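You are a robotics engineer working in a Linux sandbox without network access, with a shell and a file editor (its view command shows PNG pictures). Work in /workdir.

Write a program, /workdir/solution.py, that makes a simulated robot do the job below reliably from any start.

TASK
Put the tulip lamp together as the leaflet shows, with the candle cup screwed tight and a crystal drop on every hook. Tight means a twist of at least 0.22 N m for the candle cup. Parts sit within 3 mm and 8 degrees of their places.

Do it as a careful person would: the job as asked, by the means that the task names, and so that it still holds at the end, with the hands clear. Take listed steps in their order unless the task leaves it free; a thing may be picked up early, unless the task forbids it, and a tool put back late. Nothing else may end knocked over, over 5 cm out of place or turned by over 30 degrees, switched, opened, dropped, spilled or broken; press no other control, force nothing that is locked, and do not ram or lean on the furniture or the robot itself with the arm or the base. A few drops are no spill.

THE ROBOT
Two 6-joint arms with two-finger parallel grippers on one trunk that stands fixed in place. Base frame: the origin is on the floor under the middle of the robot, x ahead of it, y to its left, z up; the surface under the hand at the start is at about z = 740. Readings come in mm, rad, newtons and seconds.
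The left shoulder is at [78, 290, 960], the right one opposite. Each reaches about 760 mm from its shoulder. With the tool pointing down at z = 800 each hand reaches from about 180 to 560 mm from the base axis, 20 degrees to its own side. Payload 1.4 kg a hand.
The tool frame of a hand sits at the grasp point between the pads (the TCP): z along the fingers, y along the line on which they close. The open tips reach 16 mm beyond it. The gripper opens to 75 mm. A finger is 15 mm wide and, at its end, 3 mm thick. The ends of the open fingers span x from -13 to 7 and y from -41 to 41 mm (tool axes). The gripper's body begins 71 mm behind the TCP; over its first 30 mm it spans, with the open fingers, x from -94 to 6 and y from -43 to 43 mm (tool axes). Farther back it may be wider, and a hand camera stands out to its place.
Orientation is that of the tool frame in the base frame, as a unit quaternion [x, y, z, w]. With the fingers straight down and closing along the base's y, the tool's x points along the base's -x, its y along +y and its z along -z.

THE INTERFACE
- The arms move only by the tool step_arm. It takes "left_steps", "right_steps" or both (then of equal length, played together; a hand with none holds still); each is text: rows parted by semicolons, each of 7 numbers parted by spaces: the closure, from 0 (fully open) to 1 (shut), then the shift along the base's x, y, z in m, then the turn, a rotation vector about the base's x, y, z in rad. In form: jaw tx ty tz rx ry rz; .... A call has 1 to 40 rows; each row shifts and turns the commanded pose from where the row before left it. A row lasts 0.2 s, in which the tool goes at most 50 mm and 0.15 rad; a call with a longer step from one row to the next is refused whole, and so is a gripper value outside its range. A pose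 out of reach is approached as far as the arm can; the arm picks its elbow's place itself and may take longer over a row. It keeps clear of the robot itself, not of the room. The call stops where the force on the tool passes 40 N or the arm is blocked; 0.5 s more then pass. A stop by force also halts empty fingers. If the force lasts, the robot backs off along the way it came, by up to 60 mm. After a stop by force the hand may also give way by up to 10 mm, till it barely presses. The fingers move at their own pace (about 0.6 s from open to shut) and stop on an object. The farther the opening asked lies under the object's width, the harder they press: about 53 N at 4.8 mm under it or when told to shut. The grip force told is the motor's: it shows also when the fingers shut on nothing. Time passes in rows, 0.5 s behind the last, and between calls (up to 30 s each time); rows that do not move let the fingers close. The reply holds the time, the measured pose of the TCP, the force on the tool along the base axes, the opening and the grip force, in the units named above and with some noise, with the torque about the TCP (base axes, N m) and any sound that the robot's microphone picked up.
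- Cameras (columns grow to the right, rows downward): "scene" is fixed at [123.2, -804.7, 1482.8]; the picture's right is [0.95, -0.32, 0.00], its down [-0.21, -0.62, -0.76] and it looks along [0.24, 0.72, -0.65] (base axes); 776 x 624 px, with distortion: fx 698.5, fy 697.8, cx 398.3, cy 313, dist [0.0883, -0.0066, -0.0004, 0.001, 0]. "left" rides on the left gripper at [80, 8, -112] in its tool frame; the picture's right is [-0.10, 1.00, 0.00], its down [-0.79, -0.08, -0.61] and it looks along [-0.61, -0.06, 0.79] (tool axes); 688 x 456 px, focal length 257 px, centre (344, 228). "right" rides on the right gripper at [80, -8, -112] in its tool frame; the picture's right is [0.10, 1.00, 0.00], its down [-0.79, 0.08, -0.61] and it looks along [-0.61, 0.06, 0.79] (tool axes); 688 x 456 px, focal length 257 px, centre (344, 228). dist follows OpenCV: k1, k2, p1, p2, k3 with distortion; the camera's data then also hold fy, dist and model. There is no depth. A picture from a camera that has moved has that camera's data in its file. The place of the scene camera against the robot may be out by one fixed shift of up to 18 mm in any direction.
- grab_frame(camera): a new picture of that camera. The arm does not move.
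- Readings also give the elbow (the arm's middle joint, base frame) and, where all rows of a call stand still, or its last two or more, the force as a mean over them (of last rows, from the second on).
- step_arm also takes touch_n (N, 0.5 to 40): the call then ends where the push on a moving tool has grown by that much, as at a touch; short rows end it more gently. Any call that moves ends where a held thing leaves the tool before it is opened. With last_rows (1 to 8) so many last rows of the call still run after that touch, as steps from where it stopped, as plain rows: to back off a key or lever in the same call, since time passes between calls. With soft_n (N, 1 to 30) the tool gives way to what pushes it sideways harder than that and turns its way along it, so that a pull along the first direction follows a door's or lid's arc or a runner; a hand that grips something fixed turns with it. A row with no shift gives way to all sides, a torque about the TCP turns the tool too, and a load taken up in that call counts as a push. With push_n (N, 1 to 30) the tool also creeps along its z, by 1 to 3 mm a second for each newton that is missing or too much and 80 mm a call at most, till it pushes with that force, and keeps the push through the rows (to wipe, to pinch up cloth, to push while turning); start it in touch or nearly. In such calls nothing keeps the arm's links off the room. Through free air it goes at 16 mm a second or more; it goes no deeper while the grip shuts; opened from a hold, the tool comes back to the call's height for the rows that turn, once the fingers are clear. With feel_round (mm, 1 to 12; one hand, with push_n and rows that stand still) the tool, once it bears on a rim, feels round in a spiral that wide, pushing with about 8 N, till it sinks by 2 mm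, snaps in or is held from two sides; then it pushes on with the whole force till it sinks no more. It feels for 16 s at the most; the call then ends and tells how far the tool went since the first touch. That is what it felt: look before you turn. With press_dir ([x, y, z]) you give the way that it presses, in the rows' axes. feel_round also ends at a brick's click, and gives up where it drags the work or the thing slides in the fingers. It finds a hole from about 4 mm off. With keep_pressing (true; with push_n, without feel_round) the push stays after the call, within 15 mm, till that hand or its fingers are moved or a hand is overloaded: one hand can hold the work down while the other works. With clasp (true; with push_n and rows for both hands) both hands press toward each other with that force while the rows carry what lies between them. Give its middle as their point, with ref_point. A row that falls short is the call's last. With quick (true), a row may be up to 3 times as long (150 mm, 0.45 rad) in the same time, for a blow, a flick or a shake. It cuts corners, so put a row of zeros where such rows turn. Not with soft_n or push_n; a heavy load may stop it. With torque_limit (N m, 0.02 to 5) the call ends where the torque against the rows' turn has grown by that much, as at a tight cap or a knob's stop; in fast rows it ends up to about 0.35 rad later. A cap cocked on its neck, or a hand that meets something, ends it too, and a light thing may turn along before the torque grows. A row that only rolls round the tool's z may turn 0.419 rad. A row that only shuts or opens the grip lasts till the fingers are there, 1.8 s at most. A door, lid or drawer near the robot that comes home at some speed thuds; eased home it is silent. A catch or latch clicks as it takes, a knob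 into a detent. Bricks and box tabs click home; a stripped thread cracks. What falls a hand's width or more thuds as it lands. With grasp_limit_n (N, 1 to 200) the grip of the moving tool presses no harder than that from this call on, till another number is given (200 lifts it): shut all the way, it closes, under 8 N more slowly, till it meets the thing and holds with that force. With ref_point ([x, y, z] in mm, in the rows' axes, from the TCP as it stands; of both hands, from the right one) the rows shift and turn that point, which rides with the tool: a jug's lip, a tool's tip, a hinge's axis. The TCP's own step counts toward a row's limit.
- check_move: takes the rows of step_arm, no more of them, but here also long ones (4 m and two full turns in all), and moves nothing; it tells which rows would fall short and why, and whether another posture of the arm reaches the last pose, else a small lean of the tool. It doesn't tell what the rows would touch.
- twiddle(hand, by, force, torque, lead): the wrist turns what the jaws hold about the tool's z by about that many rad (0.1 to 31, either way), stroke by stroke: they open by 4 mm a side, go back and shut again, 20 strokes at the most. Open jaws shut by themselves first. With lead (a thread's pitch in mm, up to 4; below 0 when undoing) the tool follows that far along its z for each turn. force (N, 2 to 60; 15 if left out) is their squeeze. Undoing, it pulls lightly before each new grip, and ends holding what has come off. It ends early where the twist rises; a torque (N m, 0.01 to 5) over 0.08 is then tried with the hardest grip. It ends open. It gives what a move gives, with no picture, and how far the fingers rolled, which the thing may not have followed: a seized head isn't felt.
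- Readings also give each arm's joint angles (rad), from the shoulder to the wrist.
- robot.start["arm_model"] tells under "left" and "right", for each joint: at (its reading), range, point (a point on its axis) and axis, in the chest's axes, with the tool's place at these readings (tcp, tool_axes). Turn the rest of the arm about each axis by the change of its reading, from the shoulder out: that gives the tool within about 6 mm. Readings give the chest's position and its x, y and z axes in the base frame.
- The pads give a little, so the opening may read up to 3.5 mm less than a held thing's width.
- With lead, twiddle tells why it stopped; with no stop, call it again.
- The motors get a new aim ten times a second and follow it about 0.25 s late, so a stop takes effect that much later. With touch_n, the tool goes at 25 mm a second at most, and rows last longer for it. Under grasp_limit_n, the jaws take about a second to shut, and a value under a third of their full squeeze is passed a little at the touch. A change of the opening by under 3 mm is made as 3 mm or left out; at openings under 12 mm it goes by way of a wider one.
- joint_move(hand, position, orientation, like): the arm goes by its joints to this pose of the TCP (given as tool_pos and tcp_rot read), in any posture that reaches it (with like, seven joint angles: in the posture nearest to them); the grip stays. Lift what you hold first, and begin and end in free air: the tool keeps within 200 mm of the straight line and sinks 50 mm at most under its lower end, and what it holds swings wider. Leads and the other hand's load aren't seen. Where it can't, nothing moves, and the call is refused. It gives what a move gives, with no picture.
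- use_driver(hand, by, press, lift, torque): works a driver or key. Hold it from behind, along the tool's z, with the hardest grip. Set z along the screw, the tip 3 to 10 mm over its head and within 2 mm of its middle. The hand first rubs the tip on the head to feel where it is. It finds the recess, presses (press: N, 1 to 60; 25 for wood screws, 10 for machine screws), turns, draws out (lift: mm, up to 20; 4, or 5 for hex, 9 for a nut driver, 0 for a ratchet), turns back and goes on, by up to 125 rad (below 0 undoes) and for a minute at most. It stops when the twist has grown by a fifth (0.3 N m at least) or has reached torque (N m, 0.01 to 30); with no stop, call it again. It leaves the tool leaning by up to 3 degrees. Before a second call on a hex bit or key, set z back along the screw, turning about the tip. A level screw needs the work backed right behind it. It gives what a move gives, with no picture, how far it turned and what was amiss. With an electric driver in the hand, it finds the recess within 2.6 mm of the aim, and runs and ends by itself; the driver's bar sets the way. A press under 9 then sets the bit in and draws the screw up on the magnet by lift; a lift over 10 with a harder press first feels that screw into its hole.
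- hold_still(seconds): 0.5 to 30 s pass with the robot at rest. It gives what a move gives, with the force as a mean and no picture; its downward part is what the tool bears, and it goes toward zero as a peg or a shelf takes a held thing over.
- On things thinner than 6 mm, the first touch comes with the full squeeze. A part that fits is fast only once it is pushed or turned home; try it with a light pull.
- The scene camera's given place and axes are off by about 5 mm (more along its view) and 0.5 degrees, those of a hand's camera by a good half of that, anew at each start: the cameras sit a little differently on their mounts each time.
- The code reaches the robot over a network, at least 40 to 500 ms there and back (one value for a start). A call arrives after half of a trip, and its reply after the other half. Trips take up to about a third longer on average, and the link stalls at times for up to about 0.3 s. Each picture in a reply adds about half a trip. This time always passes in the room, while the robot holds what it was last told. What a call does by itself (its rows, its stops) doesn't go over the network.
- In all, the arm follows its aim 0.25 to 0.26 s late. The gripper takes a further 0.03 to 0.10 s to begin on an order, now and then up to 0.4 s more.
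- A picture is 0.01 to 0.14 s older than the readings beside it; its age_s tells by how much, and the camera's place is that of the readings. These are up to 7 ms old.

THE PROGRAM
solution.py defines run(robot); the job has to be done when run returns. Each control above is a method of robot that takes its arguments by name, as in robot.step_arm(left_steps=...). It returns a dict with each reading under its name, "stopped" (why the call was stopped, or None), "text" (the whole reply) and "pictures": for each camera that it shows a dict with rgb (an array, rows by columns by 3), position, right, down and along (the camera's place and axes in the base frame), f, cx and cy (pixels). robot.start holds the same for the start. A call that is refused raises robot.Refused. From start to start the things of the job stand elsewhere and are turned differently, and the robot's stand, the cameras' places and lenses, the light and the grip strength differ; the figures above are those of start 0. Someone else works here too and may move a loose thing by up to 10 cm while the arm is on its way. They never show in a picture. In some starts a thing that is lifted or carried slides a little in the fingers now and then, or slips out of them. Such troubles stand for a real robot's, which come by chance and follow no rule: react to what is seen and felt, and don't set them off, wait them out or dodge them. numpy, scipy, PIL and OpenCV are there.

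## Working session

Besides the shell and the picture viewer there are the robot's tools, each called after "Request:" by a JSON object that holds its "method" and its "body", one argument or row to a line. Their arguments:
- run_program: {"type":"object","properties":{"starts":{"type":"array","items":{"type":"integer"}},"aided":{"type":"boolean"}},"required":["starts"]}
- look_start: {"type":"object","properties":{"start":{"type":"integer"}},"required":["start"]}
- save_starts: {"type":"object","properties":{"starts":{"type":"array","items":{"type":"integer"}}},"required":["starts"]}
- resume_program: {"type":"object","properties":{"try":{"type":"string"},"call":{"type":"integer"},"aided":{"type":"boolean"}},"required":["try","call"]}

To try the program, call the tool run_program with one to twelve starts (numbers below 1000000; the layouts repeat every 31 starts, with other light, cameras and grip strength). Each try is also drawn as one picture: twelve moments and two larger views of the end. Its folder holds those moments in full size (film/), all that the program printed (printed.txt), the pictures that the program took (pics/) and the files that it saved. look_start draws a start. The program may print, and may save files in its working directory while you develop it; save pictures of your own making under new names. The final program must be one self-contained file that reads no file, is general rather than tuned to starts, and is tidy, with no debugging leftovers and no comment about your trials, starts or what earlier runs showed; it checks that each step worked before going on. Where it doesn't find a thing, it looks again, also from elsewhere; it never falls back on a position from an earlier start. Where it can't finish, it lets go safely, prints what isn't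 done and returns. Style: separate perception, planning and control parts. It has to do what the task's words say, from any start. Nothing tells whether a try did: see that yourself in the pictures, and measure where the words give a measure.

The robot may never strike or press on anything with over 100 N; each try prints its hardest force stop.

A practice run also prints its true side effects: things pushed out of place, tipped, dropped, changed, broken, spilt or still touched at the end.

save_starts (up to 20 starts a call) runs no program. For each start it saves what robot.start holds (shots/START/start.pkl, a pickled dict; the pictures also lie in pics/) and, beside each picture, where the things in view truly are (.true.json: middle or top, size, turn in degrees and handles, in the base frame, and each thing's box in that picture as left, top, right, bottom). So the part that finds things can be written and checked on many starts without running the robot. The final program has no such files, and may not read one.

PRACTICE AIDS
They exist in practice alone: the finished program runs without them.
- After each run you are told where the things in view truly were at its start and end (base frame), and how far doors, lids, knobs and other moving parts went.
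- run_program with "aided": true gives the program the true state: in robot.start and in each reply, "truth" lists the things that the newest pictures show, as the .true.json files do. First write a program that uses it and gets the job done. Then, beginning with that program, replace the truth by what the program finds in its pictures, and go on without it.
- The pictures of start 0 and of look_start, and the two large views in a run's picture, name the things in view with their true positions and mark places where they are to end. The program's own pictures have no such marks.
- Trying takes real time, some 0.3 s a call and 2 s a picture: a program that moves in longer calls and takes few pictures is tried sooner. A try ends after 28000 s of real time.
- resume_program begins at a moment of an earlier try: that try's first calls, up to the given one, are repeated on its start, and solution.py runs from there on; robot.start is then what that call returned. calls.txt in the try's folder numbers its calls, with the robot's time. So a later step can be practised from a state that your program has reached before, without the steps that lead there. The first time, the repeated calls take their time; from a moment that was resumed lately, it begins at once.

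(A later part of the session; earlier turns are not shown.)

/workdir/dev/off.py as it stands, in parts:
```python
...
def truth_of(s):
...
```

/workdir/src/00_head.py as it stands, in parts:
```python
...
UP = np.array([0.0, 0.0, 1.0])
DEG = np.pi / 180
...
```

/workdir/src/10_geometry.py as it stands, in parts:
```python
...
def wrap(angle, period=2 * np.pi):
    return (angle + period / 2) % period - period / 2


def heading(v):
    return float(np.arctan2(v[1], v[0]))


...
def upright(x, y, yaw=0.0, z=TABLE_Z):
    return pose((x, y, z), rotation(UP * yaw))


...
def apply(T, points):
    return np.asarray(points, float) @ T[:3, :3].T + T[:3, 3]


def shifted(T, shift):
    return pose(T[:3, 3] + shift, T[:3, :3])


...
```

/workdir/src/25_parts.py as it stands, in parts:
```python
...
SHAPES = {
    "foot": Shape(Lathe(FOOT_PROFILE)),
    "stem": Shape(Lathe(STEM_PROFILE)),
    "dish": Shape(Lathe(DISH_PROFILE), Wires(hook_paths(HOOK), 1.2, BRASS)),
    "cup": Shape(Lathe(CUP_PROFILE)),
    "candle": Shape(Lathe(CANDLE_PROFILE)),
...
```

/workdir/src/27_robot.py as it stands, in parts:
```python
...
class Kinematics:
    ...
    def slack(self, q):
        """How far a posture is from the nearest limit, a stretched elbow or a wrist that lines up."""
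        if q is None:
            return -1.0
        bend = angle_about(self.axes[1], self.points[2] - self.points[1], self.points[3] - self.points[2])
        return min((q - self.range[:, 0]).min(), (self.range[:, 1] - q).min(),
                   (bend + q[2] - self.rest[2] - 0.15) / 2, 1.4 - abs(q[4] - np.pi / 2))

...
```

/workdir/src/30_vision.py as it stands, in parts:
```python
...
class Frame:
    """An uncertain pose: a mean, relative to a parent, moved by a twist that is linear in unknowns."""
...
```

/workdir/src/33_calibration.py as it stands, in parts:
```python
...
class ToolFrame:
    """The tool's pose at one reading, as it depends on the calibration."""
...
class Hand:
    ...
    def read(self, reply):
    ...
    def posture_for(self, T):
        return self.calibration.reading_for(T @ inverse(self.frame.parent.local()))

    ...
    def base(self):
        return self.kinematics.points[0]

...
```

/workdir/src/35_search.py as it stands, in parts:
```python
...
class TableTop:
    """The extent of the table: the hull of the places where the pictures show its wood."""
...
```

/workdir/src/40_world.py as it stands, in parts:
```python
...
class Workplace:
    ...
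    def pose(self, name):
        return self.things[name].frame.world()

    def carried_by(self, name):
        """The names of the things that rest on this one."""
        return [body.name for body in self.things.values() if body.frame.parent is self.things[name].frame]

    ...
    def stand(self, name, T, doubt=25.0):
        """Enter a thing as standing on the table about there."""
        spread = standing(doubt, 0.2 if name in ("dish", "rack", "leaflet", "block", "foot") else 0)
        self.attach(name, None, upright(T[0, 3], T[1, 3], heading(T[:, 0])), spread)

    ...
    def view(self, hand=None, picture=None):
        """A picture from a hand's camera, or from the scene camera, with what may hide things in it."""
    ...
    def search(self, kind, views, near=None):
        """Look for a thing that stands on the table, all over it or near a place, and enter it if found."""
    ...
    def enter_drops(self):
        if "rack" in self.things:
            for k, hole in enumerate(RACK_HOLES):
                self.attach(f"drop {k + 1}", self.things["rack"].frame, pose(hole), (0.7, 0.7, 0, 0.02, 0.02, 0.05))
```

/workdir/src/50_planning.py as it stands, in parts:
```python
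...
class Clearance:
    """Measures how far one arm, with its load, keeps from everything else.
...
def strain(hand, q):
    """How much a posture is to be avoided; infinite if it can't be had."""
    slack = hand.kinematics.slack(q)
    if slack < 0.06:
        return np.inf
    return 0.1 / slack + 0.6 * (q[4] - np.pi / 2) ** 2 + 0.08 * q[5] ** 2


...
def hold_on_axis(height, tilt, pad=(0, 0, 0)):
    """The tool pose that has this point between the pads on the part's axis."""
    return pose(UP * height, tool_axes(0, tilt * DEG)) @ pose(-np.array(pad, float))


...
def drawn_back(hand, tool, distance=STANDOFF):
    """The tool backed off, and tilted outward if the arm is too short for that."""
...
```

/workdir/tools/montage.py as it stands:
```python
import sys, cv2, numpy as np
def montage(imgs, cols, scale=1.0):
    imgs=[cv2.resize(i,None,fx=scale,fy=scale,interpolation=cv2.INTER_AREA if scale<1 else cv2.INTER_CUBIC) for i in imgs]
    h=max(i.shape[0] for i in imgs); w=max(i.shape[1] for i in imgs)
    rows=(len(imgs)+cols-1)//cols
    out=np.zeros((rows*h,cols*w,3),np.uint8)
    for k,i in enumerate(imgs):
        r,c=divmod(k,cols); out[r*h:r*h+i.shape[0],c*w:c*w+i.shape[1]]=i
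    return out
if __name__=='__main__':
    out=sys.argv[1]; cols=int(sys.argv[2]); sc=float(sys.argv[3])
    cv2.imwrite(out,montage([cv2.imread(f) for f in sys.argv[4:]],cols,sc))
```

```bash
cd /workdir; cat > dev/t_lay.py <<'E'
exec(open('/workdir/dev/off.py').read())
for s in range(31):
    T=truth_of(s); D={k:t for k,t in T if k!='drop'}; dr=[t for k,t in T if k=='drop']
    r=D.get('rack'); 
    txt=' '.join('%s(%d,%d)'%(k[:2],*D[k][:2,3]) if k in D else k+'?' for k in ('foot','stem','dish','cup','candle','shade','block','leaflet','rack'))
    if r is not None:
        b=np.array([60,-300 if r[1,3]<0 else 300]); v=r[:2,3]-b
        txt+=' yaw%d d%d off%d n%d'%(heading(r[:,0])/DEG,np.hypot(*v),wrap(heading(r[:,0])-np.arctan2(v[1],v[0]),np.pi)/DEG,len(dr))
    print(s,txt)
E
python3 dev/t_lay.py
```

```text
0 fo(500,42) st(265,216) di(273,32) cu(420,181) ca(252,338) sh(543,195) bl(360,340) le(639,-342) ra(401,-229) yaw-19 d348 off-30 n6
1 fo(564,-89) st(483,98) di(330,28) cu(519,21) ca(448,284) sh(548,395) bl(410,390) le(771,-214) ra(403,-258) yaw3 d345 off-2 n6
2 fo(336,-152) st(649,-91) di(464,61) cu(602,130) ca(483,244) sh(615,224) bl(410,290) le(727,-351) ra(521,-368) yaw-11 d465 off-2 n6
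3 fo(481,-65) st(656,-22) di(455,140) cu(418,368) ca(661,170) sh(658,261) bl(510,340) leaflet? ra(482,-350) yaw19 d424 off25 n6
4 fo(522,-60) st(626,98) di(345,48) cu(354,388) ca(542,113) sh(385,250) bl(460,390) leaflet? ra(425,-290) yaw4 d365 off3 n6
5 fo(654,14) st(467,322) di(491,148) cu(462,-10) ca(659,202) sh(811,266) bl(560,340) leaflet? ra(500,-311) yaw-6 d440 off-4 n6
6 fo(476,-161) st(570,323) di(397,86) cu(563,406) ca(339,264) sh(599,166) bl(460,290) leaflet? ra(391,-372) yaw30 d338 off43 n6
7 fo(650,-17) st(627,142) di(437,-23) cu(458,201) ca(565,290) sh(336,252) bl(460,340) leaflet? ra(485,-269) yaw-15 d426 off-19 n6
8 fo(606,-233) st(532,56) di(391,52) cu(508,342) ca(488,139) sh(665,144) bl(460,240) leaflet? ra(379,-393) yaw-10 d332 off6 n6
9 fo(660,134) st(580,-64) di(441,47) cu(389,353) ca(507,255) sh(391,246) bl(510,440) leaflet? ra(430,-236) yaw4 d375 off-4 n6
10 fo(516,-18) st(720,92) di(325,-97) cu(417,228) ca(344,414) sh(522,144) bl(460,340) leaflet? ra(526,-324) yaw12 d466 off14 n6
11 fo(609,-151) st(468,-45) di(339,147) cu(378,439) ca(686,76) sh(597,35) block? leaflet? ra(440,-222) yaw0 d387 off-11 n6
12 fo(543,-15) st(378,201) di(361,-30) cu(368,313) ca(642,12) sh(641,184) bl(460,340) leaflet? ra(395,-278) yaw-19 d335 off-22 n6
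13 fo(762,-322) st(744,-202) di(698,-21) cu(482,-72) ca(531,323) sh(536,88) block? leaflet? ra(529,-321) yaw-2 d469 off0 n6
14 fo(484,61) st(487,420) di(297,166) cu(356,339) ca(677,241) sh(479,219) bl(360,440) le(681,-288) ra(391,-225) yaw-21 d339 off-33 n6
15 fo(668,19) st(524,-138) di(386,-85) cu(457,92) ca(510,-6) sh(395,264) bl(510,340) leaflet? ra(433,-333) yaw22 d374 off28 n6
16 fo(448,-168) st(567,112) di(411,28) cu(348,179) ca(508,154) sh(630,-99) bl(460,240) leaflet? ra(414,-368) yaw6 d360 off17 n6
17 fo(281,-125) st(511,-74) di(277,31) cu(589,275) ca(394,231) sh(626,157) bl(360,340) leaflet? ra(443,-363) yaw20 d388 off29 n6
18 fo(621,-69) st(666,47) di(450,-125) cu(589,183) ca(454,239) sh(507,59) bl(560,340) leaflet? ra(474,-339) yaw-6 d415 off-1 n6
19 fo(482,-119) st(613,-176) di(557,56) cu(388,310) ca(622,303) sh(751,110) block? leaflet? ra(442,-354) yaw28 d385 off36 n6
20 fo(593,-75) st(676,70) di(422,-38) cu(372,220) ca(418,354) sh(503,226) bl(510,390) leaflet? ra(477,-312) yaw-3 d417 off-1 n6
21 fo(545,3) st(336,230) di(362,41) cu(552,371) ca(358,279) sh(543,193) bl(410,390) le(763,-295) ra(500,-337) yaw-22 d441 off-17 n6
22 fo(362,-105) st(566,336) di(420,119) cu(523,449) ca(295,249) sh(593,34) bl(460,340) le(753,-351) ra(526,-311) yaw13 d466 off15 n6
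23 fo(419,-108) st(303,-118) di(376,60) cu(216,216) ca(221,-116) sh(538,163) bl(360,290) le(644,-379) ra(430,-310) yaw7 d370 off9 n6
24 fo(496,66) st(411,351) di(317,138) cu(289,287) ca(262,352) sh(535,333) bl(410,440) leaflet? ra(353,-254) yaw20 d296 off11 n6
25 fo(474,-16) st(542,274) di(295,208) cu(519,192) ca(269,422) sh(502,389) bl(360,440) leaflet? ra(479,-260) yaw32 d420 off27 n6
26 fo(602,19) st(399,480) di(345,188) cu(487,105) ca(471,244) sh(592,290) bl(410,390) leaflet? ra(460,-271) yaw-31 d401 off-36 n6
27 fo(483,5) st(467,171) di(301,69) cu(353,223) ca(269,395) sh(645,373) bl(410,440) leaflet? ra(475,-215) yaw-29 d423 off-41 n6
28 fo(492,-57) st(485,62) di(374,121) cu(409,252) ca(351,324) sh(578,412) bl(460,340) leaflet? ra(567,-280) yaw0 d507 off-2 n6
29 fo(591,-81) st(578,398) di(403,59) cu(479,233) ca(398,269) sh(605,113) bl(460,340) leaflet? ra(490,-302) yaw1 d430 off1 n6
30 fo(517,-156) st(681,-142) di(483,30) cu(353,-110) ca(580,188) sh(725,-48) bl(510,190) leaflet? ra(453,-436) yaw36 d415 off55 n6
```

View /workdir/start0/pics/000_scene.png

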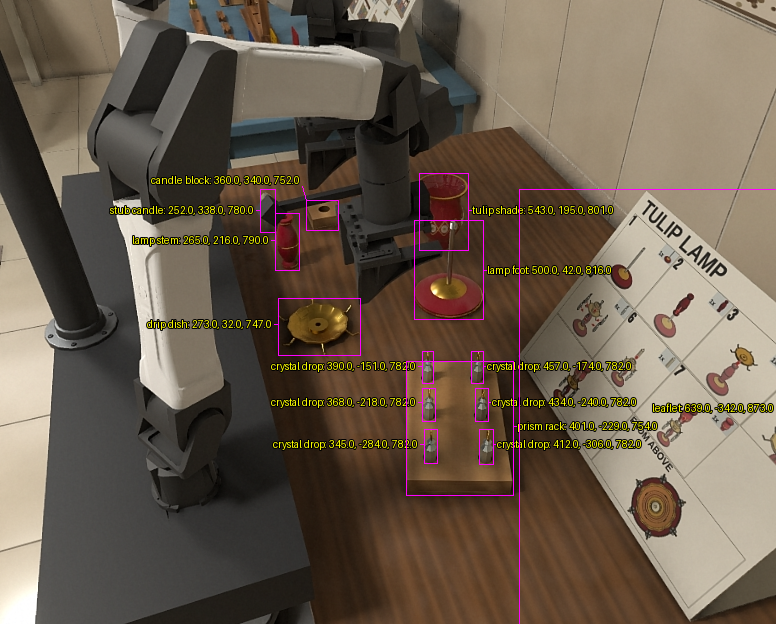

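```bash
cd /workdir; cat src/35_search.py src/30_vision.py
```

```text
# ======================================================================
# Perception: searching the table for a kind of thing
# ======================================================================

# The main material, how far inside and outside of the silhouette to test it, the turn after
# which the thing looks the same, and the step in which turns are tried.
Looks = namedtuple("Looks", "material depth period step")
LOOKS = {
    "foot": Looks(RED, 9.0, 0, 0),
    "shade": Looks(RED, 7.0, 0, 0),
    "dish": Looks(BRASS, 7.0, 0, 0),
    "rack": Looks(BEECH, 11.0, 180 * DEG, 10 * DEG),
    "leaflet": Looks(PALE, 18.0, 360 * DEG, 7.5 * DEG),
    "stem": Looks(RED, 5.0, 0, 0),
    "cup": Looks(BRASS, 5.0, 0, 0),
    "block": Looks(BEECH, 7.0, 90 * DEG, 15 * DEG),
    "candle": Looks(WAX, 4.5, 0, 0),
}
ELEVATION_STEP = 8 * DEG


@lru_cache(maxsize=None)
def silhouette_taps(kind, elevation, bearing):
    """Pairs of points just inside and outside the silhouette, for an eye toward +x."""
    shape, looks = SHAPES[kind], LOOKS[kind]
    eye = shape.middle + (350 + shape.size) * (np.cos(elevation) * level(bearing) + np.sin(elevation) * UP)
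    lines = shape.outline(eye, shape.size / 10)
    lines = chosen(lines, (lines.inner != PLAIN) & (lines.radius == 0))
    across = unit(np.cross(lines.along, lines.point - eye))
    inner, outer = (np.r_[lines.point - side * across, lines.point + side * across] for side in (looks.depth, -looks.depth))
    good = shape.hides(eye, 3 * inner - 2 * eye) & ~shape.hides(eye, 3 * outer - 2 * eye)
    good = np.flatnonzero(good)[::max(good.sum() // 40, 1)]
    return tuple((points[good] @ rotation(UP * bearing)).astype(np.float32) for points in (inner, outer))


class Grid:
    """Places on the table at which things are looked for."""

    def __init__(self, low, high, spacing=6.0):
        self.spacing = spacing
        x, y = np.meshgrid(*(np.arange(a, b, spacing) for a, b in zip(low, high)), indexing="ij")
        self.shape = x.shape
        self.points = np.c_[x.ravel(), y.ravel(), np.full(x.size, TABLE_Z)]

    def widened(self, scores, radius):
        """The best score within a radius of each place."""
        size = 2 * int(radius / self.spacing) + 1
        disc = cv2.getStructuringElement(cv2.MORPH_ELLIPSE, (size, size))
        return cv2.dilate(scores.reshape(self.shape), disc).ravel()

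    def distances(self, point):
        return np.hypot(*(self.points[:, :2] - point[:2]).T)


class TableTop:
    """The extent of the table: the hull of the places where the pictures show its wood."""

    def __init__(self, views):
        self.grid = Grid((120, -760), (1120, 760), 8.0)
        votes = np.zeros(self.grid.shape)
        for view in views:
            pixels, depth = view.project(self.grid.points.reshape(self.grid.shape + (3,)))
            in_sight = (depth > 50) & (pixels > 0).all(2) & (pixels < view.corner).all(2)
            votes += in_sight * (sample(view.maps[WALNUT], pixels) - 0.7 * sample(view.maps[PALE], pixels))
        wood = cv2.morphologyEx(np.uint8(votes > 0.8), cv2.MORPH_OPEN, np.ones((5, 5)))
        patches = cv2.findContours(wood, cv2.RETR_EXTERNAL, cv2.CHAIN_APPROX_SIMPLE)[0]
        if not patches:
            raise Trouble("the table isn't in sight")
        corners = max(patches, key=cv2.contourArea)[:, 0, ::-1] * self.grid.spacing + self.grid.points[0, :2]
        self.sides = ConvexHull(corners).equations

    def margin(self, points):
        """How far points lie within the table's edge."""
        return -(np.asarray(points)[..., :2] @ self.sides[:, :2].T + self.sides[:, 2]).max(-1)


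def material_at(view, material, places, toward, taps):
    """The mean of a material's map at these taps, for a thing at each place that faces `toward`."""
    camera = inverse(view.frame.world())
    axes = np.stack([toward, np.cross(UP, toward), np.broadcast_to(UP, toward.shape)], axis=1) @ camera[:3, :3].T
    local = apply(camera, places).astype(np.float32)[:, None] + taps @ axes.astype(np.float32)
    pixels = view.f * local[..., :2] / np.maximum(local[..., 2:], 1) + (view.centre - 0.5).astype(np.float32)
    return cv2.remap(view.maps[material], pixels, None, cv2.INTER_LINEAR, borderMode=cv2.BORDER_CONSTANT)


def score_places(view, kind, grid, free):
    """How well a thing standing at each place would explain the picture, and its best turn there."""
    looks = LOOKS[kind]
    sight = view.frame.world()[:3, 3] - grid.points - SHAPES[kind].middle * UP
    toward = unit(sight * (1, 1, 0))
    bins = np.round(np.arcsin(unit(sight)[:, 2]) / ELEVATION_STEP).astype(int)
    pixel, depth = view.project(grid.points + SHAPES[kind].middle * UP)
    border = SHAPES[kind].size * view.f / np.maximum(depth, 1)[:, None] / 2
    bins[~free | (depth < 90) | (pixel < -border).any(1) | (pixel > view.corner + border).any(1)] = 0
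    scores, yaws = np.zeros(len(sight), np.float32), np.zeros(len(sight))
    bearings = np.arange(0, looks.period - 1e-6, looks.step) if looks.period else [0.0]
    for elevation, bearing in product(np.unique(bins[bins > 0]), bearings):
        k = np.flatnonzero(bins == elevation)
        if kind == "leaflet":                                   # it faces the robot
            k = k[toward[k] @ level(bearing) > np.cos(40 * DEG)]
        if not len(k):
            continue
        inner, outer = silhouette_taps(kind, elevation * ELEVATION_STEP, bearing)
        k = k[material_at(view, looks.material, grid.points[k], toward[k], inner[::5]).mean(1) > 0.25]
        if len(k):
            inside, outside = (material_at(view, looks.material, grid.points[k], toward[k], taps) for taps in (inner, outer))
            score = (inside - outside).mean(1)
            better = score > scores[k]
            scores[k[better]] = score[better]
            yaws[k[better]] = np.arctan2(toward[k[better], 1], toward[k[better], 0]) - bearing
    return scores, yaws


def footprint_gaps(grid, kind, others):
    """For each place, how far a thing there would be from the other things."""
    radius = {"rack": 65.0, "leaflet": 60.0, "block": 30.0}.get(kind) or SHAPES[kind].pieces[0].r.max()
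    gaps = np.full(len(grid.points), np.inf)
    for body in others:
        local = apply(inverse(body.frame.world()), grid.points + 5 * UP)
        gaps = np.minimum(gaps, body.shape.distance(local, within=radius) - radius)
    return gaps


Sighting = namedtuple("Sighting", "view pose score")


def find_on_table(views, kind, grid, table, others, doubt):
    """The sightings of a thing that agree best, in views whose cameras may be off by `doubt` mm."""
    free = (footprint_gaps(grid, kind, others) > -8) & (table.margin(grid.points) > (40 if kind == "leaflet" else -10))
    maps = [score_places(view, kind, grid, free) for view in views]
    votes = sum(grid.widened(np.maximum(scores - 0.2, 0) ** 2, doubt) for scores, _ in maps)
    near = grid.distances(grid.points[np.argmax(votes)]) <= doubt + grid.spacing
    sightings = []
    for view, (scores, yaws) in zip(views, maps):
        k = np.argmax(scores * near)
        if scores[k] > 0.3 and near[k]:
            sightings.append(Sighting(view, upright(*grid.points[k, :2], yaws[k]), float(scores[k])))
    return sorted(sightings, key=lambda sighting: -sighting.score)


def hook_turn(views, dish):
    """The turn about its own axis that lays the hooks of a dish with this pose on brass."""
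    turns = np.arange(-30, 30, 2) * DEG
    wire = HOOK[1] + np.linspace(0, 0.9, 6)[:, None] * (HOOK[2] - HOOK[1])
    angles = (turns[:, None] + np.arange(6) * 60 * DEG)[..., None]
    points = np.stack(np.broadcast_arrays(np.cos(angles) * wire[:, 0], np.sin(angles) * wire[:, 0], wire[:, 1]), axis=-1)
    scores = np.zeros(len(turns))
    for view in views:
        brass = view.maps[BRASS]
        thin = cv2.GaussianBlur(brass - cv2.morphologyEx(brass, cv2.MORPH_OPEN, np.ones((9, 9))), (0, 0), 1.2)
        pixels = view.project(apply(dish, points.reshape(len(turns), -1, 3)))[0]
        scores += sample(thin, pixels).mean(1)
    return turns[np.argmax(scores)]


# ======================================================================
# Perception: fitting shapes to the edges in pictures
# ======================================================================

class Unknowns:
    """Some numbers to be estimated, scaled so that each is a priori within about 1 of zero."""

    def __init__(self, count):
        self.value = np.zeros(count)


class Belief:
    """A joint Gaussian over the unknowns that outlast a picture."""

    def __init__(self):
        self.unknowns, self.covariance = [], np.zeros((0, 0))


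class Frame:
    """An uncertain pose: a mean, relative to a parent, moved by a twist that is linear in unknowns."""

    def __init__(self, mean, spread=(0,) * 6, parent=None, axes=None):
        self.seat(mean, spread, parent, axes)

    def seat(self, mean, spread, parent=None, axes=None):
        """Begin anew from this mean. The spread is of shifts and turns in `axes`, else in its own."""
        self.mean, self.parent = mean, parent
        self.basis = np.diag(np.asarray(spread, float))[:, np.flatnonzero(spread)]
        if axes is not None:
            self.basis = adjoint(inverse(mean) @ axes) @ self.basis
        self.unknowns = Unknowns(self.basis.shape[1])

    def local(self):
        twist = self.basis @ self.unknowns.value
        return self.mean @ pose(twist[:3], rotation(twist[3:]))

    def world(self):
        return self.local() if self.parent is None else self.parent.world() @ self.local()

    def all_unknowns(self):
        return [self.unknowns] + (self.parent.all_unknowns() if self.parent else [])

    def jacobian(self, columns, count):
        """How the unknowns move the frame, as twists about the origin of the base."""
        J = np.zeros((6, count)) if self.parent is None else self.parent.jacobian(columns, count)
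        T = self.world()
        R = T[:3, :3] @ self.local()[:3, :3].T @ self.mean[:3, :3]
        J[:, columns[self.unknowns]] += adjoint(pose(T[:3, 3], R)) @ self.basis
        return J


class Body:
    """A shape at a frame. One that isn't `fitted` only hides others."""

    def __init__(self, name, shape, frame, fitted=True):
        self.name, self.shape, self.frame, self.fitted = name, shape, frame, fitted


def ramp(x, low, high):
    return np.clip((x - low) / (high - low), 0, 1)


def camera_pose(picture):
    axes = np.transpose([picture["right"], picture["down"], picture["along"]])
    return pose(picture["position"], nearest_rotation(axes))


class View:
    """A picture from an ideal pinhole camera, with a map of each material in it."""

    def __init__(self, picture, frame=None):
        rgb = picture["rgb"]
        self.f, self.centre = picture["f"], np.array([picture["cx"], picture["cy"]])
        if picture.get("dist") is not None:
            given = np.array([[self.f, 0, picture["cx"]], [0, picture.get("fy", self.f), picture["cy"]], [0, 0, 1]])
            ideal = np.array([[self.f, 0, picture["cx"]], [0, self.f, picture["cy"]], [0, 0, 1]])
            rgb = cv2.undistort(rgb, given, np.asarray(picture["dist"], float), None, ideal)
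        self.frame = frame or Frame(camera_pose(picture))
        self.rgb = cv2.GaussianBlur(rgb.astype(np.float32), (0, 0), 0.6)
        self.corner = np.array(rgb.shape[1::-1]) - 1
        self.maps = self._materials()
        self.screens = []

    def _materials(self):
        smooth = cv2.GaussianBlur(self.rgb, (0, 0), 0.5) + 4
        light = smooth.mean(2)
        u, v = np.log(smooth[..., 0] / smooth[..., 1]), np.log(smooth[..., 1] / smooth[..., 2])
        table = (u > 0.24) & (u < 0.6) & (np.abs(v - 1.1 * u) < 0.15) & (light > 20)
        table_light = np.median(light[table]) if table.sum() > 2000 else 60.0
        maps = np.zeros((WALNUT + 1,) + light.shape, np.float32)
        maps[WALNUT] = table
        maps[RED] = ramp(u - v, 0.15, 0.6)
        maps[BRASS] = ramp(v - 1.15 * u, 0.08, 0.4)
        maps[PALE] = ramp(u + v, 0.62, 0.3) * ramp(light / table_light, 0.6, 1.0)
        maps[WAX] = ramp(2 * u - v, 0.25, 0.13) * ramp(v, 0.45, 0.3) * ramp(light / table_light, 0.45, 0.9)
        maps[GLASS] = ramp(u + v, 0.55, 0.15)
        maps[BEECH] = ramp(light / table_light, 0.7, 1.7) * ramp(u + v, 0.4, 0.55) * ramp(np.abs(v - 1.3 * u), 0.3, 0.15)
        maps[BLACK] = ramp(u + v, 0.5, 0.25) * ramp(light / table_light, 1.6, 1.1)
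        return maps

    def project(self, points):
        local = apply(inverse(self.frame.world()), points)
        depth = np.maximum(local[..., 2], 1e-3)
        return self.centre + self.f * local[..., :2] / depth[..., None] - 0.5, local[..., 2]

    def ray(self, pixel):
        T = self.frame.world()
        return T[:3, 3], T[:3, :3] @ np.r_[(pixel + 0.5 - self.centre) / self.f, 1]

    def on_level(self, pixel, z):
        eye, ray = self.ray(pixel)
        return eye + ray * (z - eye[2]) / min(ray[2], -1e-3)

    def visible_outline(self, body, others, spacing=3.0):
        """The part of a body's outline that shows, in its own frame, with pixels and normals."""
        T, eye = body.frame.world(), self.frame.world()[:3, 3]
        local_eye = apply(inverse(T), eye)
        scale = max(np.linalg.norm(local_eye - body.shape.middle), 80) / self.f
        lines = body.shape.outline(local_eye, spacing * scale)
        pixel, depth = self.project(apply(T, lines.point))
        lines = chosen(lines, (depth > 20) & (pixel > 3).all(1) & (pixel < self.corner - 3).all(1))
        world = apply(T, lines.point)
        pixel, depth = self.project(world)
        tangent = unit(self.project(apply(T, lines.point + 0.01 * unit(lines.along)))[0] - pixel)
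        normal = np.c_[tangent[:, 1], -tangent[:, 0]]
        outward = self.project(apply(T, lines.point + 0.01 * unit(lines.out)))[0] - pixel
        normal *= np.where((normal * outward).sum(1) < 0, -1, 1)[:, None]
        shows = ~body.shape.hides(local_eye, lines.point)
        for other in others + self.screens:
            if other is not body and shows.any():
                back = inverse(other.frame.world())
                shows[shows] = ~other.shape.hides(apply(back, eye), apply(back, world[shows]))
        return chosen(lines, shows), pixel[shows], normal[shows], (lines.radius * self.f / depth)[shows]

    def find_edges(self, lines, pixel, normal, half_width, reach):
        """Along each normal, the offset of the edge that best suits the materials, and its strength."""
        pad = 2 * int(np.ceil(half_width.max())) + 6
        steps = np.arange(-2 * reach - pad, 2 * reach + pad + 1) / 2
        track = pixel[:, None] + steps[:, None] * normal[:, None]
        sideways = np.c_[-normal[:, 1], normal[:, 0]][:, None]
        colour = np.mean([sample(self.rgb, track + k * sideways) for k in (-1, 0, 1)], axis=0)
        maps = np.array([sample(m, track) for m in self.maps[:WALNUT]])
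        rows = np.arange(len(pixel))
        inner, outer = maps[lines.inner, rows], maps[lines.outer, rows]
        slope = np.zeros_like(colour)
        slope[:, 1:-1] = colour[:, 2:] - colour[:, :-2]
        light = cv2.blur(colour.mean(2), (13, 1)) + 20

        def at(values, offset):
            index = np.arange(pad, len(steps) - pad) + np.reshape(offset, (-1, 1))
            return values[rows[:, None], index]
        wire = (half_width > 0)[:, None]
        w = np.maximum(np.round(2 * half_width), 2).astype(int)
        step = np.linalg.norm(at(slope, 0), axis=2)
        ridge = np.sqrt(np.maximum(-(at(slope, -w) * at(slope, w)).sum(2), 0))
        response = np.where(wire, ridge, step)
        change = np.maximum(at(inner, -4) - at(inner, 4), at(outer, 4) - at(outer, -4))
        blind = ((lines.inner == lines.outer) | (lines.inner == PLAIN))[:, None]
        suits = np.where(wire, at(inner, 0) - (at(inner, -w - 4) + at(inner, w + 4)) / 3, np.where(blind, 0.4, change))
        unsure = np.where(wire | (lines.inner == GLASS)[:, None], 1, np.minimum(at(inner, -4), at(inner, 4)))
        score = np.sqrt(np.minimum(response / at(light, 0), 0.5)) * (0.12 + 0.2 * unsure + np.maximum(suits, 0))
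        offsets = steps[pad:-pad]
        peaks = np.zeros(response.shape, bool)
        peaks[:, 1:-1] = (response[:, 1:-1] >= response[:, :-2]) & (response[:, 1:-1] > response[:, 2:])
        best = np.clip(np.argmax(peaks * score * np.exp(-0.7 * (offsets / reach) ** 2), 1), 1, len(offsets) - 2)
        a, b, c = (response[rows, best + k] for k in (-1, 0, 1))
        fine = np.clip(0.25 * (a - c) / np.minimum(a - 2 * b + c, -1e-6), -0.25, 0.25)
        return offsets[best] + fine, peaks[rows, best] * ramp(score[rows, best], 0.07, 0.25)


def sample(image, pixels):
    return cv2.remap(image, pixels.astype(np.float32), None, cv2.INTER_LINEAR, borderMode=cv2.BORDER_REPLICATE)


Match = namedtuple("Match", "view body point normal target strength")


class Support(namedtuple("Support", "found total")):
    """How many points of an outline lie on an edge, of how many in sight."""

    def share(self):
        return self.found / max(self.total, 1)

    def sure(self):
        return self.found >= 12 and self.share() > 0.4

    def doubtful(self):
        return self.total >= 10 and self.share() < 0.25


class Fit:
    """Moves cameras and bodies, within their priors, till the outlines lie on the pictures' edges."""

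    PIXEL_NOISE = 1.0

    def __init__(self, views, bodies, belief=None, earlier=None):
        """With an earlier fit that wasn't committed, this one goes on from the same prior."""
        self.views, self.bodies = views, bodies
        self.belief = belief or Belief()
        frames = [item.frame for view in views for item in [view] + view.screens] + [body.frame for body in bodies]
        self.columns, self.count = {}, 0
        for unknowns in self.belief.unknowns + [u for frame in frames for u in frame.all_unknowns()]:
            if unknowns not in self.columns:
                self.columns[unknowns] = slice(self.count, self.count + len(unknowns.value))
                self.count += len(unknowns.value)
        known = len(self.belief.covariance)
        self.initial = self.values()
        self.prior_mean = np.r_[(earlier or self).initial[:known], np.zeros(self.count - known)]
        self.prior = np.eye(self.count)
        self.prior[:known, :known] = np.linalg.inv(self.belief.covariance)
        self.matches, self.information = [], self.prior

    def values(self):
        return np.concatenate([unknowns.value for unknowns in self.columns])

    def assign(self, values):
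        for unknowns, columns in self.columns.items():
            unknowns.value = values[columns].copy()

    def undo(self):
        self.assign(self.initial)

    def commit(self, lasting):
        """Leave what was learnt about these unknowns in the belief."""
        kept = [unknowns for unknowns in self.columns if unknowns in lasting]
        index = np.concatenate([np.arange(self.count)[self.columns[unknowns]] for unknowns in kept])
        self.belief.unknowns, self.belief.covariance = kept, np.linalg.inv(self.information)[np.ix_(index, index)]

    def run(self, reaches=(8, 5, 3, 2)):
        for reach in reaches:
            self.match(reach)
            for scale in (0.5, 0.3, 0.2):
                self.step(max(scale * reach, 0.5))
        return self

    def match(self, reach):
        self.matches = []
        for view in self.views:
            for body in self.bodies:
                if body.fitted:
                    lines, pixel, normal, half_width = view.visible_outline(body, self.bodies)
                    if len(pixel) >= 4:
                        offset, strength = view.find_edges(lines, pixel, normal, half_width, reach)
                        self.matches.append(Match(view, body, lines.point, normal,
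                                                  pixel + offset[:, None] * normal, strength))

    @staticmethod
    def residuals(match):
        world = apply(match.body.frame.world(), match.point)
        pixel, depth = match.view.project(world)
        return ((pixel - match.target) * match.normal).sum(1), world, pixel, depth

    def step(self, scale):
        H, g = self.prior.copy(), self.prior @ (self.values() - self.prior_mean)
        frames = {item.frame for match in self.matches for item in (match.view, match.body)}
        jacobians = {frame: frame.jacobian(self.columns, self.count) for frame in frames}
        for match in self.matches:
            view = match.view
            error, world, pixel, depth = self.residuals(match)
            weight = match.strength / (1 + (error / scale / 2) ** 2) ** 2 / self.PIXEL_NOISE ** 2
            inward = -((pixel + 0.5 - view.centre) * match.normal).sum(1)
            pull = (np.c_[view.f * match.normal, inward] / depth[:, None]) @ view.frame.world()[:3, :3].T
            rows = np.c_[pull, np.cross(world, pull)]
            J = jacobians[match.body.frame] - jacobians[view.frame]
            used = np.flatnonzero(np.abs(J).any(0))
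            J = J[:, used]
            H[np.ix_(used, used)] += J.T @ (rows.T * weight @ rows) @ J
            g[used] += J.T @ (rows.T @ (weight * error))
        self.assign(self.values() - np.linalg.solve(H, g))
        self.information = H

    def support(self, body, view=None):
        found = total = 0
        for match in self.matches:
            if match.body is body and view in (None, match.view):
                found += (match.strength * (np.abs(self.residuals(match)[0]) < 1.2)).sum()
                total += len(match.strength)
        return Support(found, total)
```

```bash
cd /workdir; cat > dev/dry.py <<'E'
"dry runs of the planning: ideal arms, true things"
exec(open('/workdir/dev/off.py').read())
import traceback,os
class FakeRobot:
    def __init__(s,start): s.start=start
    class Refused(Exception): pass
def ideal_place(s,A=None):
    S=pickle.load(open(f'/workdir/shots/{s}/start.pkl','rb')); A=(A or Assembly)(FakeRobot(S)); W=A.place
    cache=f'/workdir/dev/cache_{s}.pkl'; T=truth_of(s); D={k:t for k,t in T if k!='drop'}
    if not os.path.exists(cache):
        V=[W.view(h,S['pictures'][h.name]) for h in W.hands]+[W.view(None,S['pictures']['scene'])]
        W.table=TableTop(V)
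        for k,t in D.items(): W.stand(k,t)
        for k in ('leaflet','block'):
            if k not in D and W.search(k,V): D[k]=W.pose(k)
        pickle.dump((W.table.sides,D),open(cache,'wb'))
    sides,D=pickle.load(open(cache,'rb')); W.table=TableTop.__new__(TableTop); W.things={}
    near=min(min(apply(t,SHAPES[k].cloud)[:,0].min() for k,t in D.items())-15,400)
    W.table.sides=np.array([[-1,0,max(near,170)],[1,0,-near-700],[0,1,-600],[0,-1,-600]],float)
    if 'leaflet' not in D or np.linalg.norm(D['leaflet'][:2,3]-(D['rack'][0,3]+290,-330))>220: D['leaflet']=upright(max(D['rack'][0,3],D['foot'][0,3]-60 if D['foot'][1,3]<-150 else 0)+260,-330,0)
    for k,t in D.items(): W.stand(k,t)
    W.enter_drops(); return A
def put_q(hand,q):
    hand.q=np.array(q); hand.frame.parent=Frame(np.eye(4),hand.PLAY,ToolFrame(hand.calibration,hand.q))
E
cat > dev/t_drop.py <<'E'
exec(open('/workdir/dev/dry.py').read())
# for each drop (taken in the order of x), the highest tilt feasible at azimuth offsets
for s in map(int,sys.argv[1:]):
    A=ideal_place(s); W=A.place; out=[]
    for k in ('foot','stem','dish','cup'): del W.things[k]
    hand=W.hands[1]
    for name in sorted(W.carried_by('rack'),key=lambda n:W.pose(n)[0,3]):
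        T=W.pose(name); row=[]
        for offs in ([0],[-15,15],[-30,30],[-45,45]):
            best=0
            for tilt in (57,47,40,33,25,15):
                for o in offs:
                    for b in (0,180):
                        tool=T@upright(0,0,(o+b)*DEG,0)@hold_on_axis(35,tilt,(0,0,7)); C=Clearance(W,hand,30,felt=[name,'table'])
                        qs=[hand.posture_for(x) for x in (tool,drawn_back(hand,tool,25),drawn_back(hand,tool),shifted(tool,30*UP))]
                        if strain(hand,qs[0])<9 and min(hand.kinematics.slack(q) for q in qs)>.03 and min(C(q,3) for q in qs)>=3: best=max(best,tilt)
                if best: break
            row.append(best)
        out.append('%d:%s'%(np.hypot(*(T[:2,3]-hand.base()[:2])),'/'.join(map(str,row)))); del W.things[name]
    print(s,W.pose('leaflet')[:2,3].round(),'  '.join(out),flush=True)
E
(python3 dev/t_drop.py $(seq 0 15) > /tmp/a.txt 2>&1 &  python3 dev/t_drop.py $(seq 16 30) > /tmp/b.txt 2>&1; wait); cat /tmp/a.txt /tmp/b.txt
```

```text
0 [ 639. -342.] 285:0/0/0/0  318:0/0/0/0  362:0/0/0/0  351:0/0/0/0  378:0/0/0/0  416:0/0/0/0
1 [ 771. -214.] 322:0/0/0/0  310:0/0/0/0  314:0/0/0/0  390:0/0/0/0  380:0/0/0/0  383:0/0/0/0
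2 [ 727. -351.] 433:0/0/0/0  430:0/0/0/0  439:0/0/0/0  502:0/0/0/0  500:0/0/0/0  508:0/0/0/0
3 [ 742. -330.] 366:0/0/0/0  393:0/0/0/0  431:0/0/0/0  433:0/0/0/0  456:0/0/0/0  489:0/0/0/0
4 [ 685. -330.] 333:0/0/0/0  330:0/0/0/0  342:0/0/0/0  402:0/0/0/0  400:0/0/0/0  410:0/0/0/0
5 [ 988. -237.] 405:0/0/0/0  405:0/0/0/0  417:0/0/0/0  475:0/0/0/0  475:0/0/0/0  485:0/0/0/0
6 [ 718. -484.] 266:0/0/0/0  314:0/0/0/0  325:0/0/0/0  368:0/0/0/0  365:0/0/0/0  413:0/0/0/0
7 [ 745. -330.] 374:0/0/0/0  393:0/0/0/0  423:0/0/0/0  443:0/0/0/0  459:0/0/0/0  485:0/0/0/0
8 [ 860. -432.] 313:0/0/0/0  297:0/0/0/0  297:0/0/0/0  380:0/0/0/0  367:0/0/0/0  366:0/0/0/0
9 [ 782. -329.] 354:0/0/0/0  340:0/0/0/0  341:0/0/0/0  421:0/0/0/0  410:0/0/0/0  410:0/0/0/0
10 [ 786. -330.] 418:0/0/0/0  432:0/0/0/0  457:0/0/0/0  488:0/0/0/0  500:0/0/0/0  521:0/0/0/0
11 [ 856. -176.] 345:0/0/0/0  353:0/0/0/0  375:0/0/0/0  415:0/0/0/0  422:0/0/0/0  440:0/0/0/0
12 [ 811. -347.] 281:0/0/0/0  303:0/0/0/0  339:0/0/0/0  349:0/0/0/0  368:0/0/0/0  398:0/0/0/0
13 [ 962. -330.] 440:0/0/0/0  434:0/0/0/0  439:0/0/0/0  509:0/0/0/0  504:0/0/0/0  508:0/0/0/0
14 [ 681. -288.] 274:0/0/0/0  310:0/0/0/0  357:0/0/0/0  338:0/0/0/0  368:0/0/0/0  409:0/0/0/0
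15 [ 693. -330.] 314:0/0/0/0  344:0/0/0/0  384:0/0/0/0  380:0/0/0/0  405:0/0/0/0  440:0/0/0/0
16 [ 674. -330.] 310:0/0/0/0  327:0/0/0/0  357:0/0/0/0  380:0/0/0/0  394:0/0/0/0  419:0/0/0/0
17 [ 703. -330.] 326:0/0/0/0  357:0/0/0/0  399:0/0/0/0  392:0/0/0/0  418:0/0/0/0  454:0/0/0/0
18 [ 854. -274.] 385:0/0/0/0  380:0/0/0/0  389:0/0/0/0  454:0/0/0/0  450:0/0/0/0  458:0/0/0/0
19 [ 702. -330.] 318:0/0/0/0  358:0/0/0/0  380:0/0/0/0  406:0/0/0/0  414:0/0/0/0  456:0/0/0/0
20 [ 847. -208.] 386:0/0/0/0  382:0/0/0/0  390:0/0/0/0  455:0/0/0/0  452:0/0/0/0  458:0/0/0/0
21 [ 763. -295.] 391:0/0/0/0  408:0/0/0/0  435:0/0/0/0  460:0/0/0/0  475:0/0/0/0  498:0/0/0/0
22 [ 753. -351.] 417:0/0/0/0  432:0/0/0/0  457:0/0/0/0  487:0/0/0/0  499:0/0/0/0  521:0/0/0/0
23 [ 644. -379.] 330:0/0/0/0  335:0/0/0/0  355:0/0/0/0  400:0/0/0/0  404:0/0/0/0  420:0/0/0/0
24 [ 613. -330.] 256:0/0/0/0  262:0/0/0/0  286:0/0/0/0  326:0/0/0/0  331:0/0/0/0  350:0/0/0/0
25 [ 747. -232.] 360:0/0/0/0  390:0/0/0/0  426:0/0/0/0  429:0/0/0/0  452:0/0/0/0  486:0/0/0/0
26 [ 736. -310.] 333:0/0/0/0  373:0/0/0/0  395:0/0/0/0  421:0/0/0/0  429:0/0/0/0  471:0/0/0/0
27 [ 772. -203.] 352:0/0/0/0  398:0/0/0/0  410:0/0/0/0  450:0/0/0/0  450:0/0/0/0  497:0/0/0/0
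28 [ 827. -330.] 474:0/0/0/0  472:0/0/0/0  480:0/0/0/0  544:0/0/0/0  542:0/0/0/0  549:0/0/0/0
29 [ 731. -422.] 399:0/0/0/0  395:0/0/0/0  402:0/0/0/0  468:0/0/0/0  465:0/0/0/0  471:0/0/0/0
30 [ 910. -467.] 338:0/0/0/0  396:0/0/0/0  384:0/0/0/0  458:0/0/0/0  436:0/0/0/0  493:0/0/0/0
```

```bash
cd /workdir; sed -i 's/hold_on_axis(35,/hold_on_axis(38,/' dev/t_drop.py; (python3 dev/t_drop.py 0 1 4 6 8 9 11 12 14 > /tmp/a.txt 2>&1 &  python3 dev/t_drop.py 15 16 17 19 23 24 26 27 30 > /tmp/b.txt 2>&1; wait); cat /tmp/a.txt /tmp/b.txt; W=200 tools/lg 030_start64 400 follow | grep -A22 'hang drop' | head -50
```

```text
0 [ 639. -342.] 285:25/33/57/40  318:33/47/57/40  362:47/57/57/57  351:57/57/57/57  378:57/57/57/47  416:57/57/57/57
1 [ 771. -214.] 322:33/33/40/57  310:33/33/47/57  314:33/33/47/57  390:57/57/57/57  380:57/57/57/47  383:57/57/57/57
4 [ 685. -330.] 333:40/40/57/57  330:47/47/57/57  342:47/57/57/57  402:57/57/57/57  400:57/57/57/47  410:57/57/57/57
6 [ 718. -484.] 266:25/57/57/40  314:57/57/47/40  325:57/57/57/40  368:57/57/57/57  365:57/57/57/47  413:57/57/57/47
8 [ 860. -432.] 313:25/57/57/57  297:25/33/33/57  297:33/33/47/57  380:57/57/57/57  367:57/57/57/47  366:57/57/57/57
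9 [ 782. -329.] 354:40/47/57/57  340:47/57/57/57  341:57/57/57/57  421:57/57/57/57  410:57/57/57/47  410:57/57/57/57
11 [ 856. -176.] 345:57/57/57/57  353:57/57/57/57  375:57/57/57/57  415:57/57/57/57  422:57/57/57/47  440:57/57/57/57
12 [ 811. -347.] 281:25/33/47/40  303:33/40/57/40  339:40/57/57/57  349:57/57/57/57  368:57/57/57/47  398:57/57/57/57
14 [ 681. -288.] 274:25/33/47/40  310:33/40/57/40  357:47/57/57/47  338:57/57/57/57  368:57/57/57/47  409:57/57/57/47
15 [ 693. -330.] 314:40/57/57/40  344:57/57/57/57  384:57/57/57/57  380:57/57/57/57  405:57/57/57/47  440:57/57/57/57
16 [ 674. -330.] 310:33/33/57/57  327:40/40/57/57  357:57/57/57/57  380:57/57/57/57  394:57/57/57/47  419:57/57/57/57
17 [ 703. -330.] 326:47/57/57/47  357:57/57/57/57  399:57/57/57/57  392:57/57/57/57  418:57/57/57/47  454:57/57/57/57
19 [ 702. -330.] 318:47/57/57/40  358:57/57/57/57  380:57/57/57/57  406:57/57/57/57  414:57/57/57/47  456:57/57/57/47
23 [ 644. -379.] 330:40/47/57/47  335:47/57/57/57  355:57/57/57/57  400:57/57/57/57  404:57/57/57/47  420:57/57/57/57
24 [ 613. -330.] 256:0/15/25/40  262:15/25/33/40  286:25/33/57/57  326:33/40/57/40  331:47/57/57/47  350:57/57/57/57
26 [ 736. -310.] 333:57/57/57/47  373:57/57/57/57  395:57/57/57/57  421:57/57/57/57  429:57/57/57/47  471:57/57/57/47
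27 [ 772. -203.] 352:57/57/57/57  398:57/57/57/57  410:57/57/57/57  450:57/57/57/57  450:57/57/57/47  497:57/57/57/47
30 [ 910. -467.] 338:57/57/47/40  396:57/57/57/57  384:57/57/57/57  458:57/57/57/57  436:57/57/57/57  493:57/57/57/57
 190   366s   43c hang drop 1
 190   366s   43c  present_hook R drop 1 Hold
 190   366s   43c  pick_up drop 1 
 190   366s   44c   approach drop 1 Pick(right,tilt57)
 193   372s   44c    look R ra:71/880 dr1:72/160 dr2:78/155 | cup[ -0.6   0.1 140.3] lean0.4 TRUE c[0. 0.] z140.0 t0 ft0
 195   375s   44c    look R ra:71/890 le:32/59 dr1:75/179 | cup[ -0.6   0.1 140.3] lean0.4 TRUE c[0. 0.] z140.0 t0 ft0
 197   378s   44c    trim R True 0.86
 200   382s   45c   look R ra:71/738 dr1:66/243 dr2:77/176 dr3:73/155 | drop 1 eye r559.8 side258.5 z-30.3 lean0.9 c[ 178.6 -530.5] z36.4 TRUE c[ 174. -531.] z36.0 t1 ft0
 200   382s   45c  park L
 202   392s   45c  watch R arr [..2]
 205   399s   48c  look LR fo:57/856 sh:45/227 di:55/203 cu:66/179 dr1:78/295 | drop 1 eye r91.0 side-1.1 z11.7 lean1.9 c[-13.3 -90.9] z73.9 TRUE c[-14. -91.] z74.0 t2 ft0
 208   402s   49c  look LR fo:58/907 sh:45/227 di:56/229 cu:66/178 dr1:69/296 | drop 1 eye r75.8 side0.2 z14.4 lean3.0 c[-10.6 -76.9] z76.7 TRUE c[-11. -75.] z77.0 t1 ft0
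 209   404s   49c  trim R True 0.40
 212   408s   49c  look LR fo:62/925 sh:47/234 di:63/220 cu:68/178 dr1:69/298 
 213   410s   49c  let_go R Hold dish [..6]
 218   414s   50c  look LR fo:64/1351 sh:45/225 di:68/609 st:64/178 cu:72/211 dr1:77/401 | cup[ -0.6   0.1 140. ] lean0.4 TRUE c[0. 0.] z140.0 t0 ft0 
 218   414s   50c hang drop 2
 218   414s   50c  present_hook R drop 2 Hold
 218   414s   50c   turn_lamp 1.05
 218   414s   50c    turning ('left', 'tilt 0 start 350 stroke 60')
 218   414s   50c    get_round_cup L Hold 6.11
 218   414s   50c     approach foot Pick(left,tilt0)
 219   417s   50c      park R
 222   424s   51c      look L fo:63/645 di:78/284 ra:67/187 cu:55/234 
 224   427s   51c      look L fo:64/726 di:76/293 ra:67/170 cu:63/277 
 225   429s   51c      trim L True 0.68
 227   435s   51c    release_cup L Hold -1.05
 230   439s   52c  pick_up drop 2 
 230   439s   52c   approach drop 2 Pick(right,tilt57)
 233   446s   53c    look R ra:65/795 dr2:64/160 dr3:68/151 
 235   448s   53c    look R ra:70/827 dr2:71/179 dr3:73/161 
 237   452s   53c    trim R True 0.30
 240   456s   53c   look R ra:69/657 dr2:63/251 dr3:76/174 | drop 2 eye r501.5 side247.3 z-30.0 lean1.1 c[ 191.5 -462.4] z36.0 TRUE c[ 187. -464.] z36.0 t1 ft0
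 240   456s   53c  park L
 242   465s   54c  watch R arr [..2]
 245   472s   57c  look LR fo:65/1207 sh:45/225 di:70/573 cu:71/183 dr1:78/365 dr2:74/299 | drop 2 eye r93.1 side0.6 z12.6 lean2.0 c[ -9.9 -93. ] z75.1 TRUE c[-10. -93.] z75.0 t0 ft0
 248   475s   57c  look LR fo:63/1277 sh:44/226 di:69/615 cu:70/183 dr1:78/378 dr2:75/295 | drop 2 eye r78.1 side1.9 z14.5 lean0.4 c[ -6.9 -77. ] z77.0 TRUE c[ -7. -77.] z77.0 t2 ft0
 250   479s   57c  trim R True 1.19
 253   481s   58c  look LR fo:64/1269 sh:45/231 di:72/585 cu:70/178 dr1:80/383 dr2:73/289 | drop 2 eye r59.6 side-0.5 z4.3 lean0.7 c[ -7.3 -58.9] z66.7 TRUE c[ -8. -59.] z67.0 t1 ft0
--
 259   488s   59c hang drop 3
 259   488s   59c  present_hook R drop 3 Hold
 259   488s   59c   turn_lamp 1.05
 259   488s   59c    turning ('left', 'tilt 0 start 350 stroke 60')
 259   488s   59c    get_round_cup L Hold 6.11
 259   488s   59c     approach foot Pick(left,tilt0)
 260   491s   59c      park R
 263   498s   60c      look L fo:65/766 di:75/425 cu:58/234 
 265   501s   60c      look L fo:66/871 di:71/459 cu:63/278 dr1:63/167 
 267   504s   60c      trim L True 0.63
```

```bash
cd /workdir; cat tools/ed.py; cat src/10_geometry.py | grep -E '^def |^[A-Z]' ; grep -nE '^class |    def |^def ' src/20_shapes.py; cat src/00_head.py; W=220 tools/lg 030_start62 14; cat runs/030_start62/printed.txt | tail -5; ls runs/030_start62
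```

```text
def sub(f,*pairs):
    s=open(f).read()
    for a,b in zip(pairs[::2],pairs[1::2]):
        assert s.count(a)==1,(f,a,s.count(a)); s=s.replace(a,b)
    open(f,'w').write(s)
def skew(v):
def cross(a, b):
def unit(v):
def wrap(angle, period=2 * np.pi):
def heading(v):
def level(azimuth):
def angle_about(axis, a, b):
def nearest_rotation(matrix):
def rotation(vector):
def rotation_vector(R):
def pose(position=(0, 0, 0), R=None):
def upright(x, y, yaw=0.0, z=TABLE_Z):
def inverse(T):
def adjoint(T):
def apply(T, points):
def shifted(T, shift):
def turned(T, vector, about):
def difference(A, B):
def blend(A, B, share):
def lean(T):
def tool_axes(azimuth, tilt, roll=0.0):
12:def outline(point, along, out, inner, outer=PLAIN, radius=0.0):
18:def joined(outlines):
23:def chosen(lines, which):
27:def spread(lengths, spacing):
34:class Lathe:
41:    def __init__(self, rows):
49:    def outline(self, eye, spacing):
52:    def _flanks(self, eye, spacing):
62:        def mix(r, z):
67:    def _circles(self, eye, spacing):
75:        def mix(r, z):
88:    def hides(self, eye, points):
105:    def distance(self, points):
115:    def cloud(self, spacing):
123:class Block:
126:    def __init__(self, corners, material=PLAIN):
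137:    def _edge_points(self, spacing):
141:    def outline(self, eye, spacing):
148:    def hides(self, eye, points):
156:    def distance(self, points):
159:    def cloud(self, spacing):
163:def box(low, high, material=PLAIN):
168:def slab(section, half_width, material):
173:class Wires:
176:    def __init__(self, paths, radius, material):
182:    def _points(self, spacing):
186:    def outline(self, eye, spacing):
192:    def hides(self, eye, points):
195:    def distance(self, points):
200:    def cloud(self, spacing):
204:class Borders(Wires):
207:    def __init__(self, paths, outward, material):
211:    def outline(self, eye, spacing):
216:class Shape:
219:    def __init__(self, *pieces, spacing=12.0):
225:    def outline(self, eye, spacing):
228:    def hides(self, eye, points):
237:    def distance(self, points, within=60.0):
"""Assemble the tulip lamp with two arms.

Lengths are in mm, angles in rad, poses are 4x4 matrices in the base frame.
"""
from collections import namedtuple
from copy import copy
from functools import lru_cache
from itertools import product

import cv2
import numpy as np
from scipy.spatial import ConvexHull
from scipy.spatial.transform import Rotation

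TABLE_Z = 740.0
UP = np.array([0.0, 0.0, 1.0])
DEG = np.pi / 180
HANDS = ("left", "right")


class Trouble(Exception):
    """A step didn't work out."""
  31    64s   19c  !! set_foot the left hand met something
  31    64s   19c Traceback (most recent call last):
  File "solution.py", line 2353, in steps
    getattr(A,f)(*a)
  File "solution.py", line 2054, in set_foot
    self.move_to("foot", spot)
  File "solution.py", line 2010, in move_to
    hand, hold = self.pick_up(name, lambda hand, hold: put(hand, inverse(hold.tool), hold)[0])
  File "solution.py", line 1950, in pick_up
    self.reach(pick.hand, shifted(pick.hand.tool(), 32 * UP))
  File "solution.py", line 1879, in reach
    raise Trouble(f"the {hand.name} hand met something")
<run_path>.Trouble: the left hand met something

calls.pkl
calls.txt
film
film.png
log.txt
overlays.pkl
pics
printed.txt
solution.py
```

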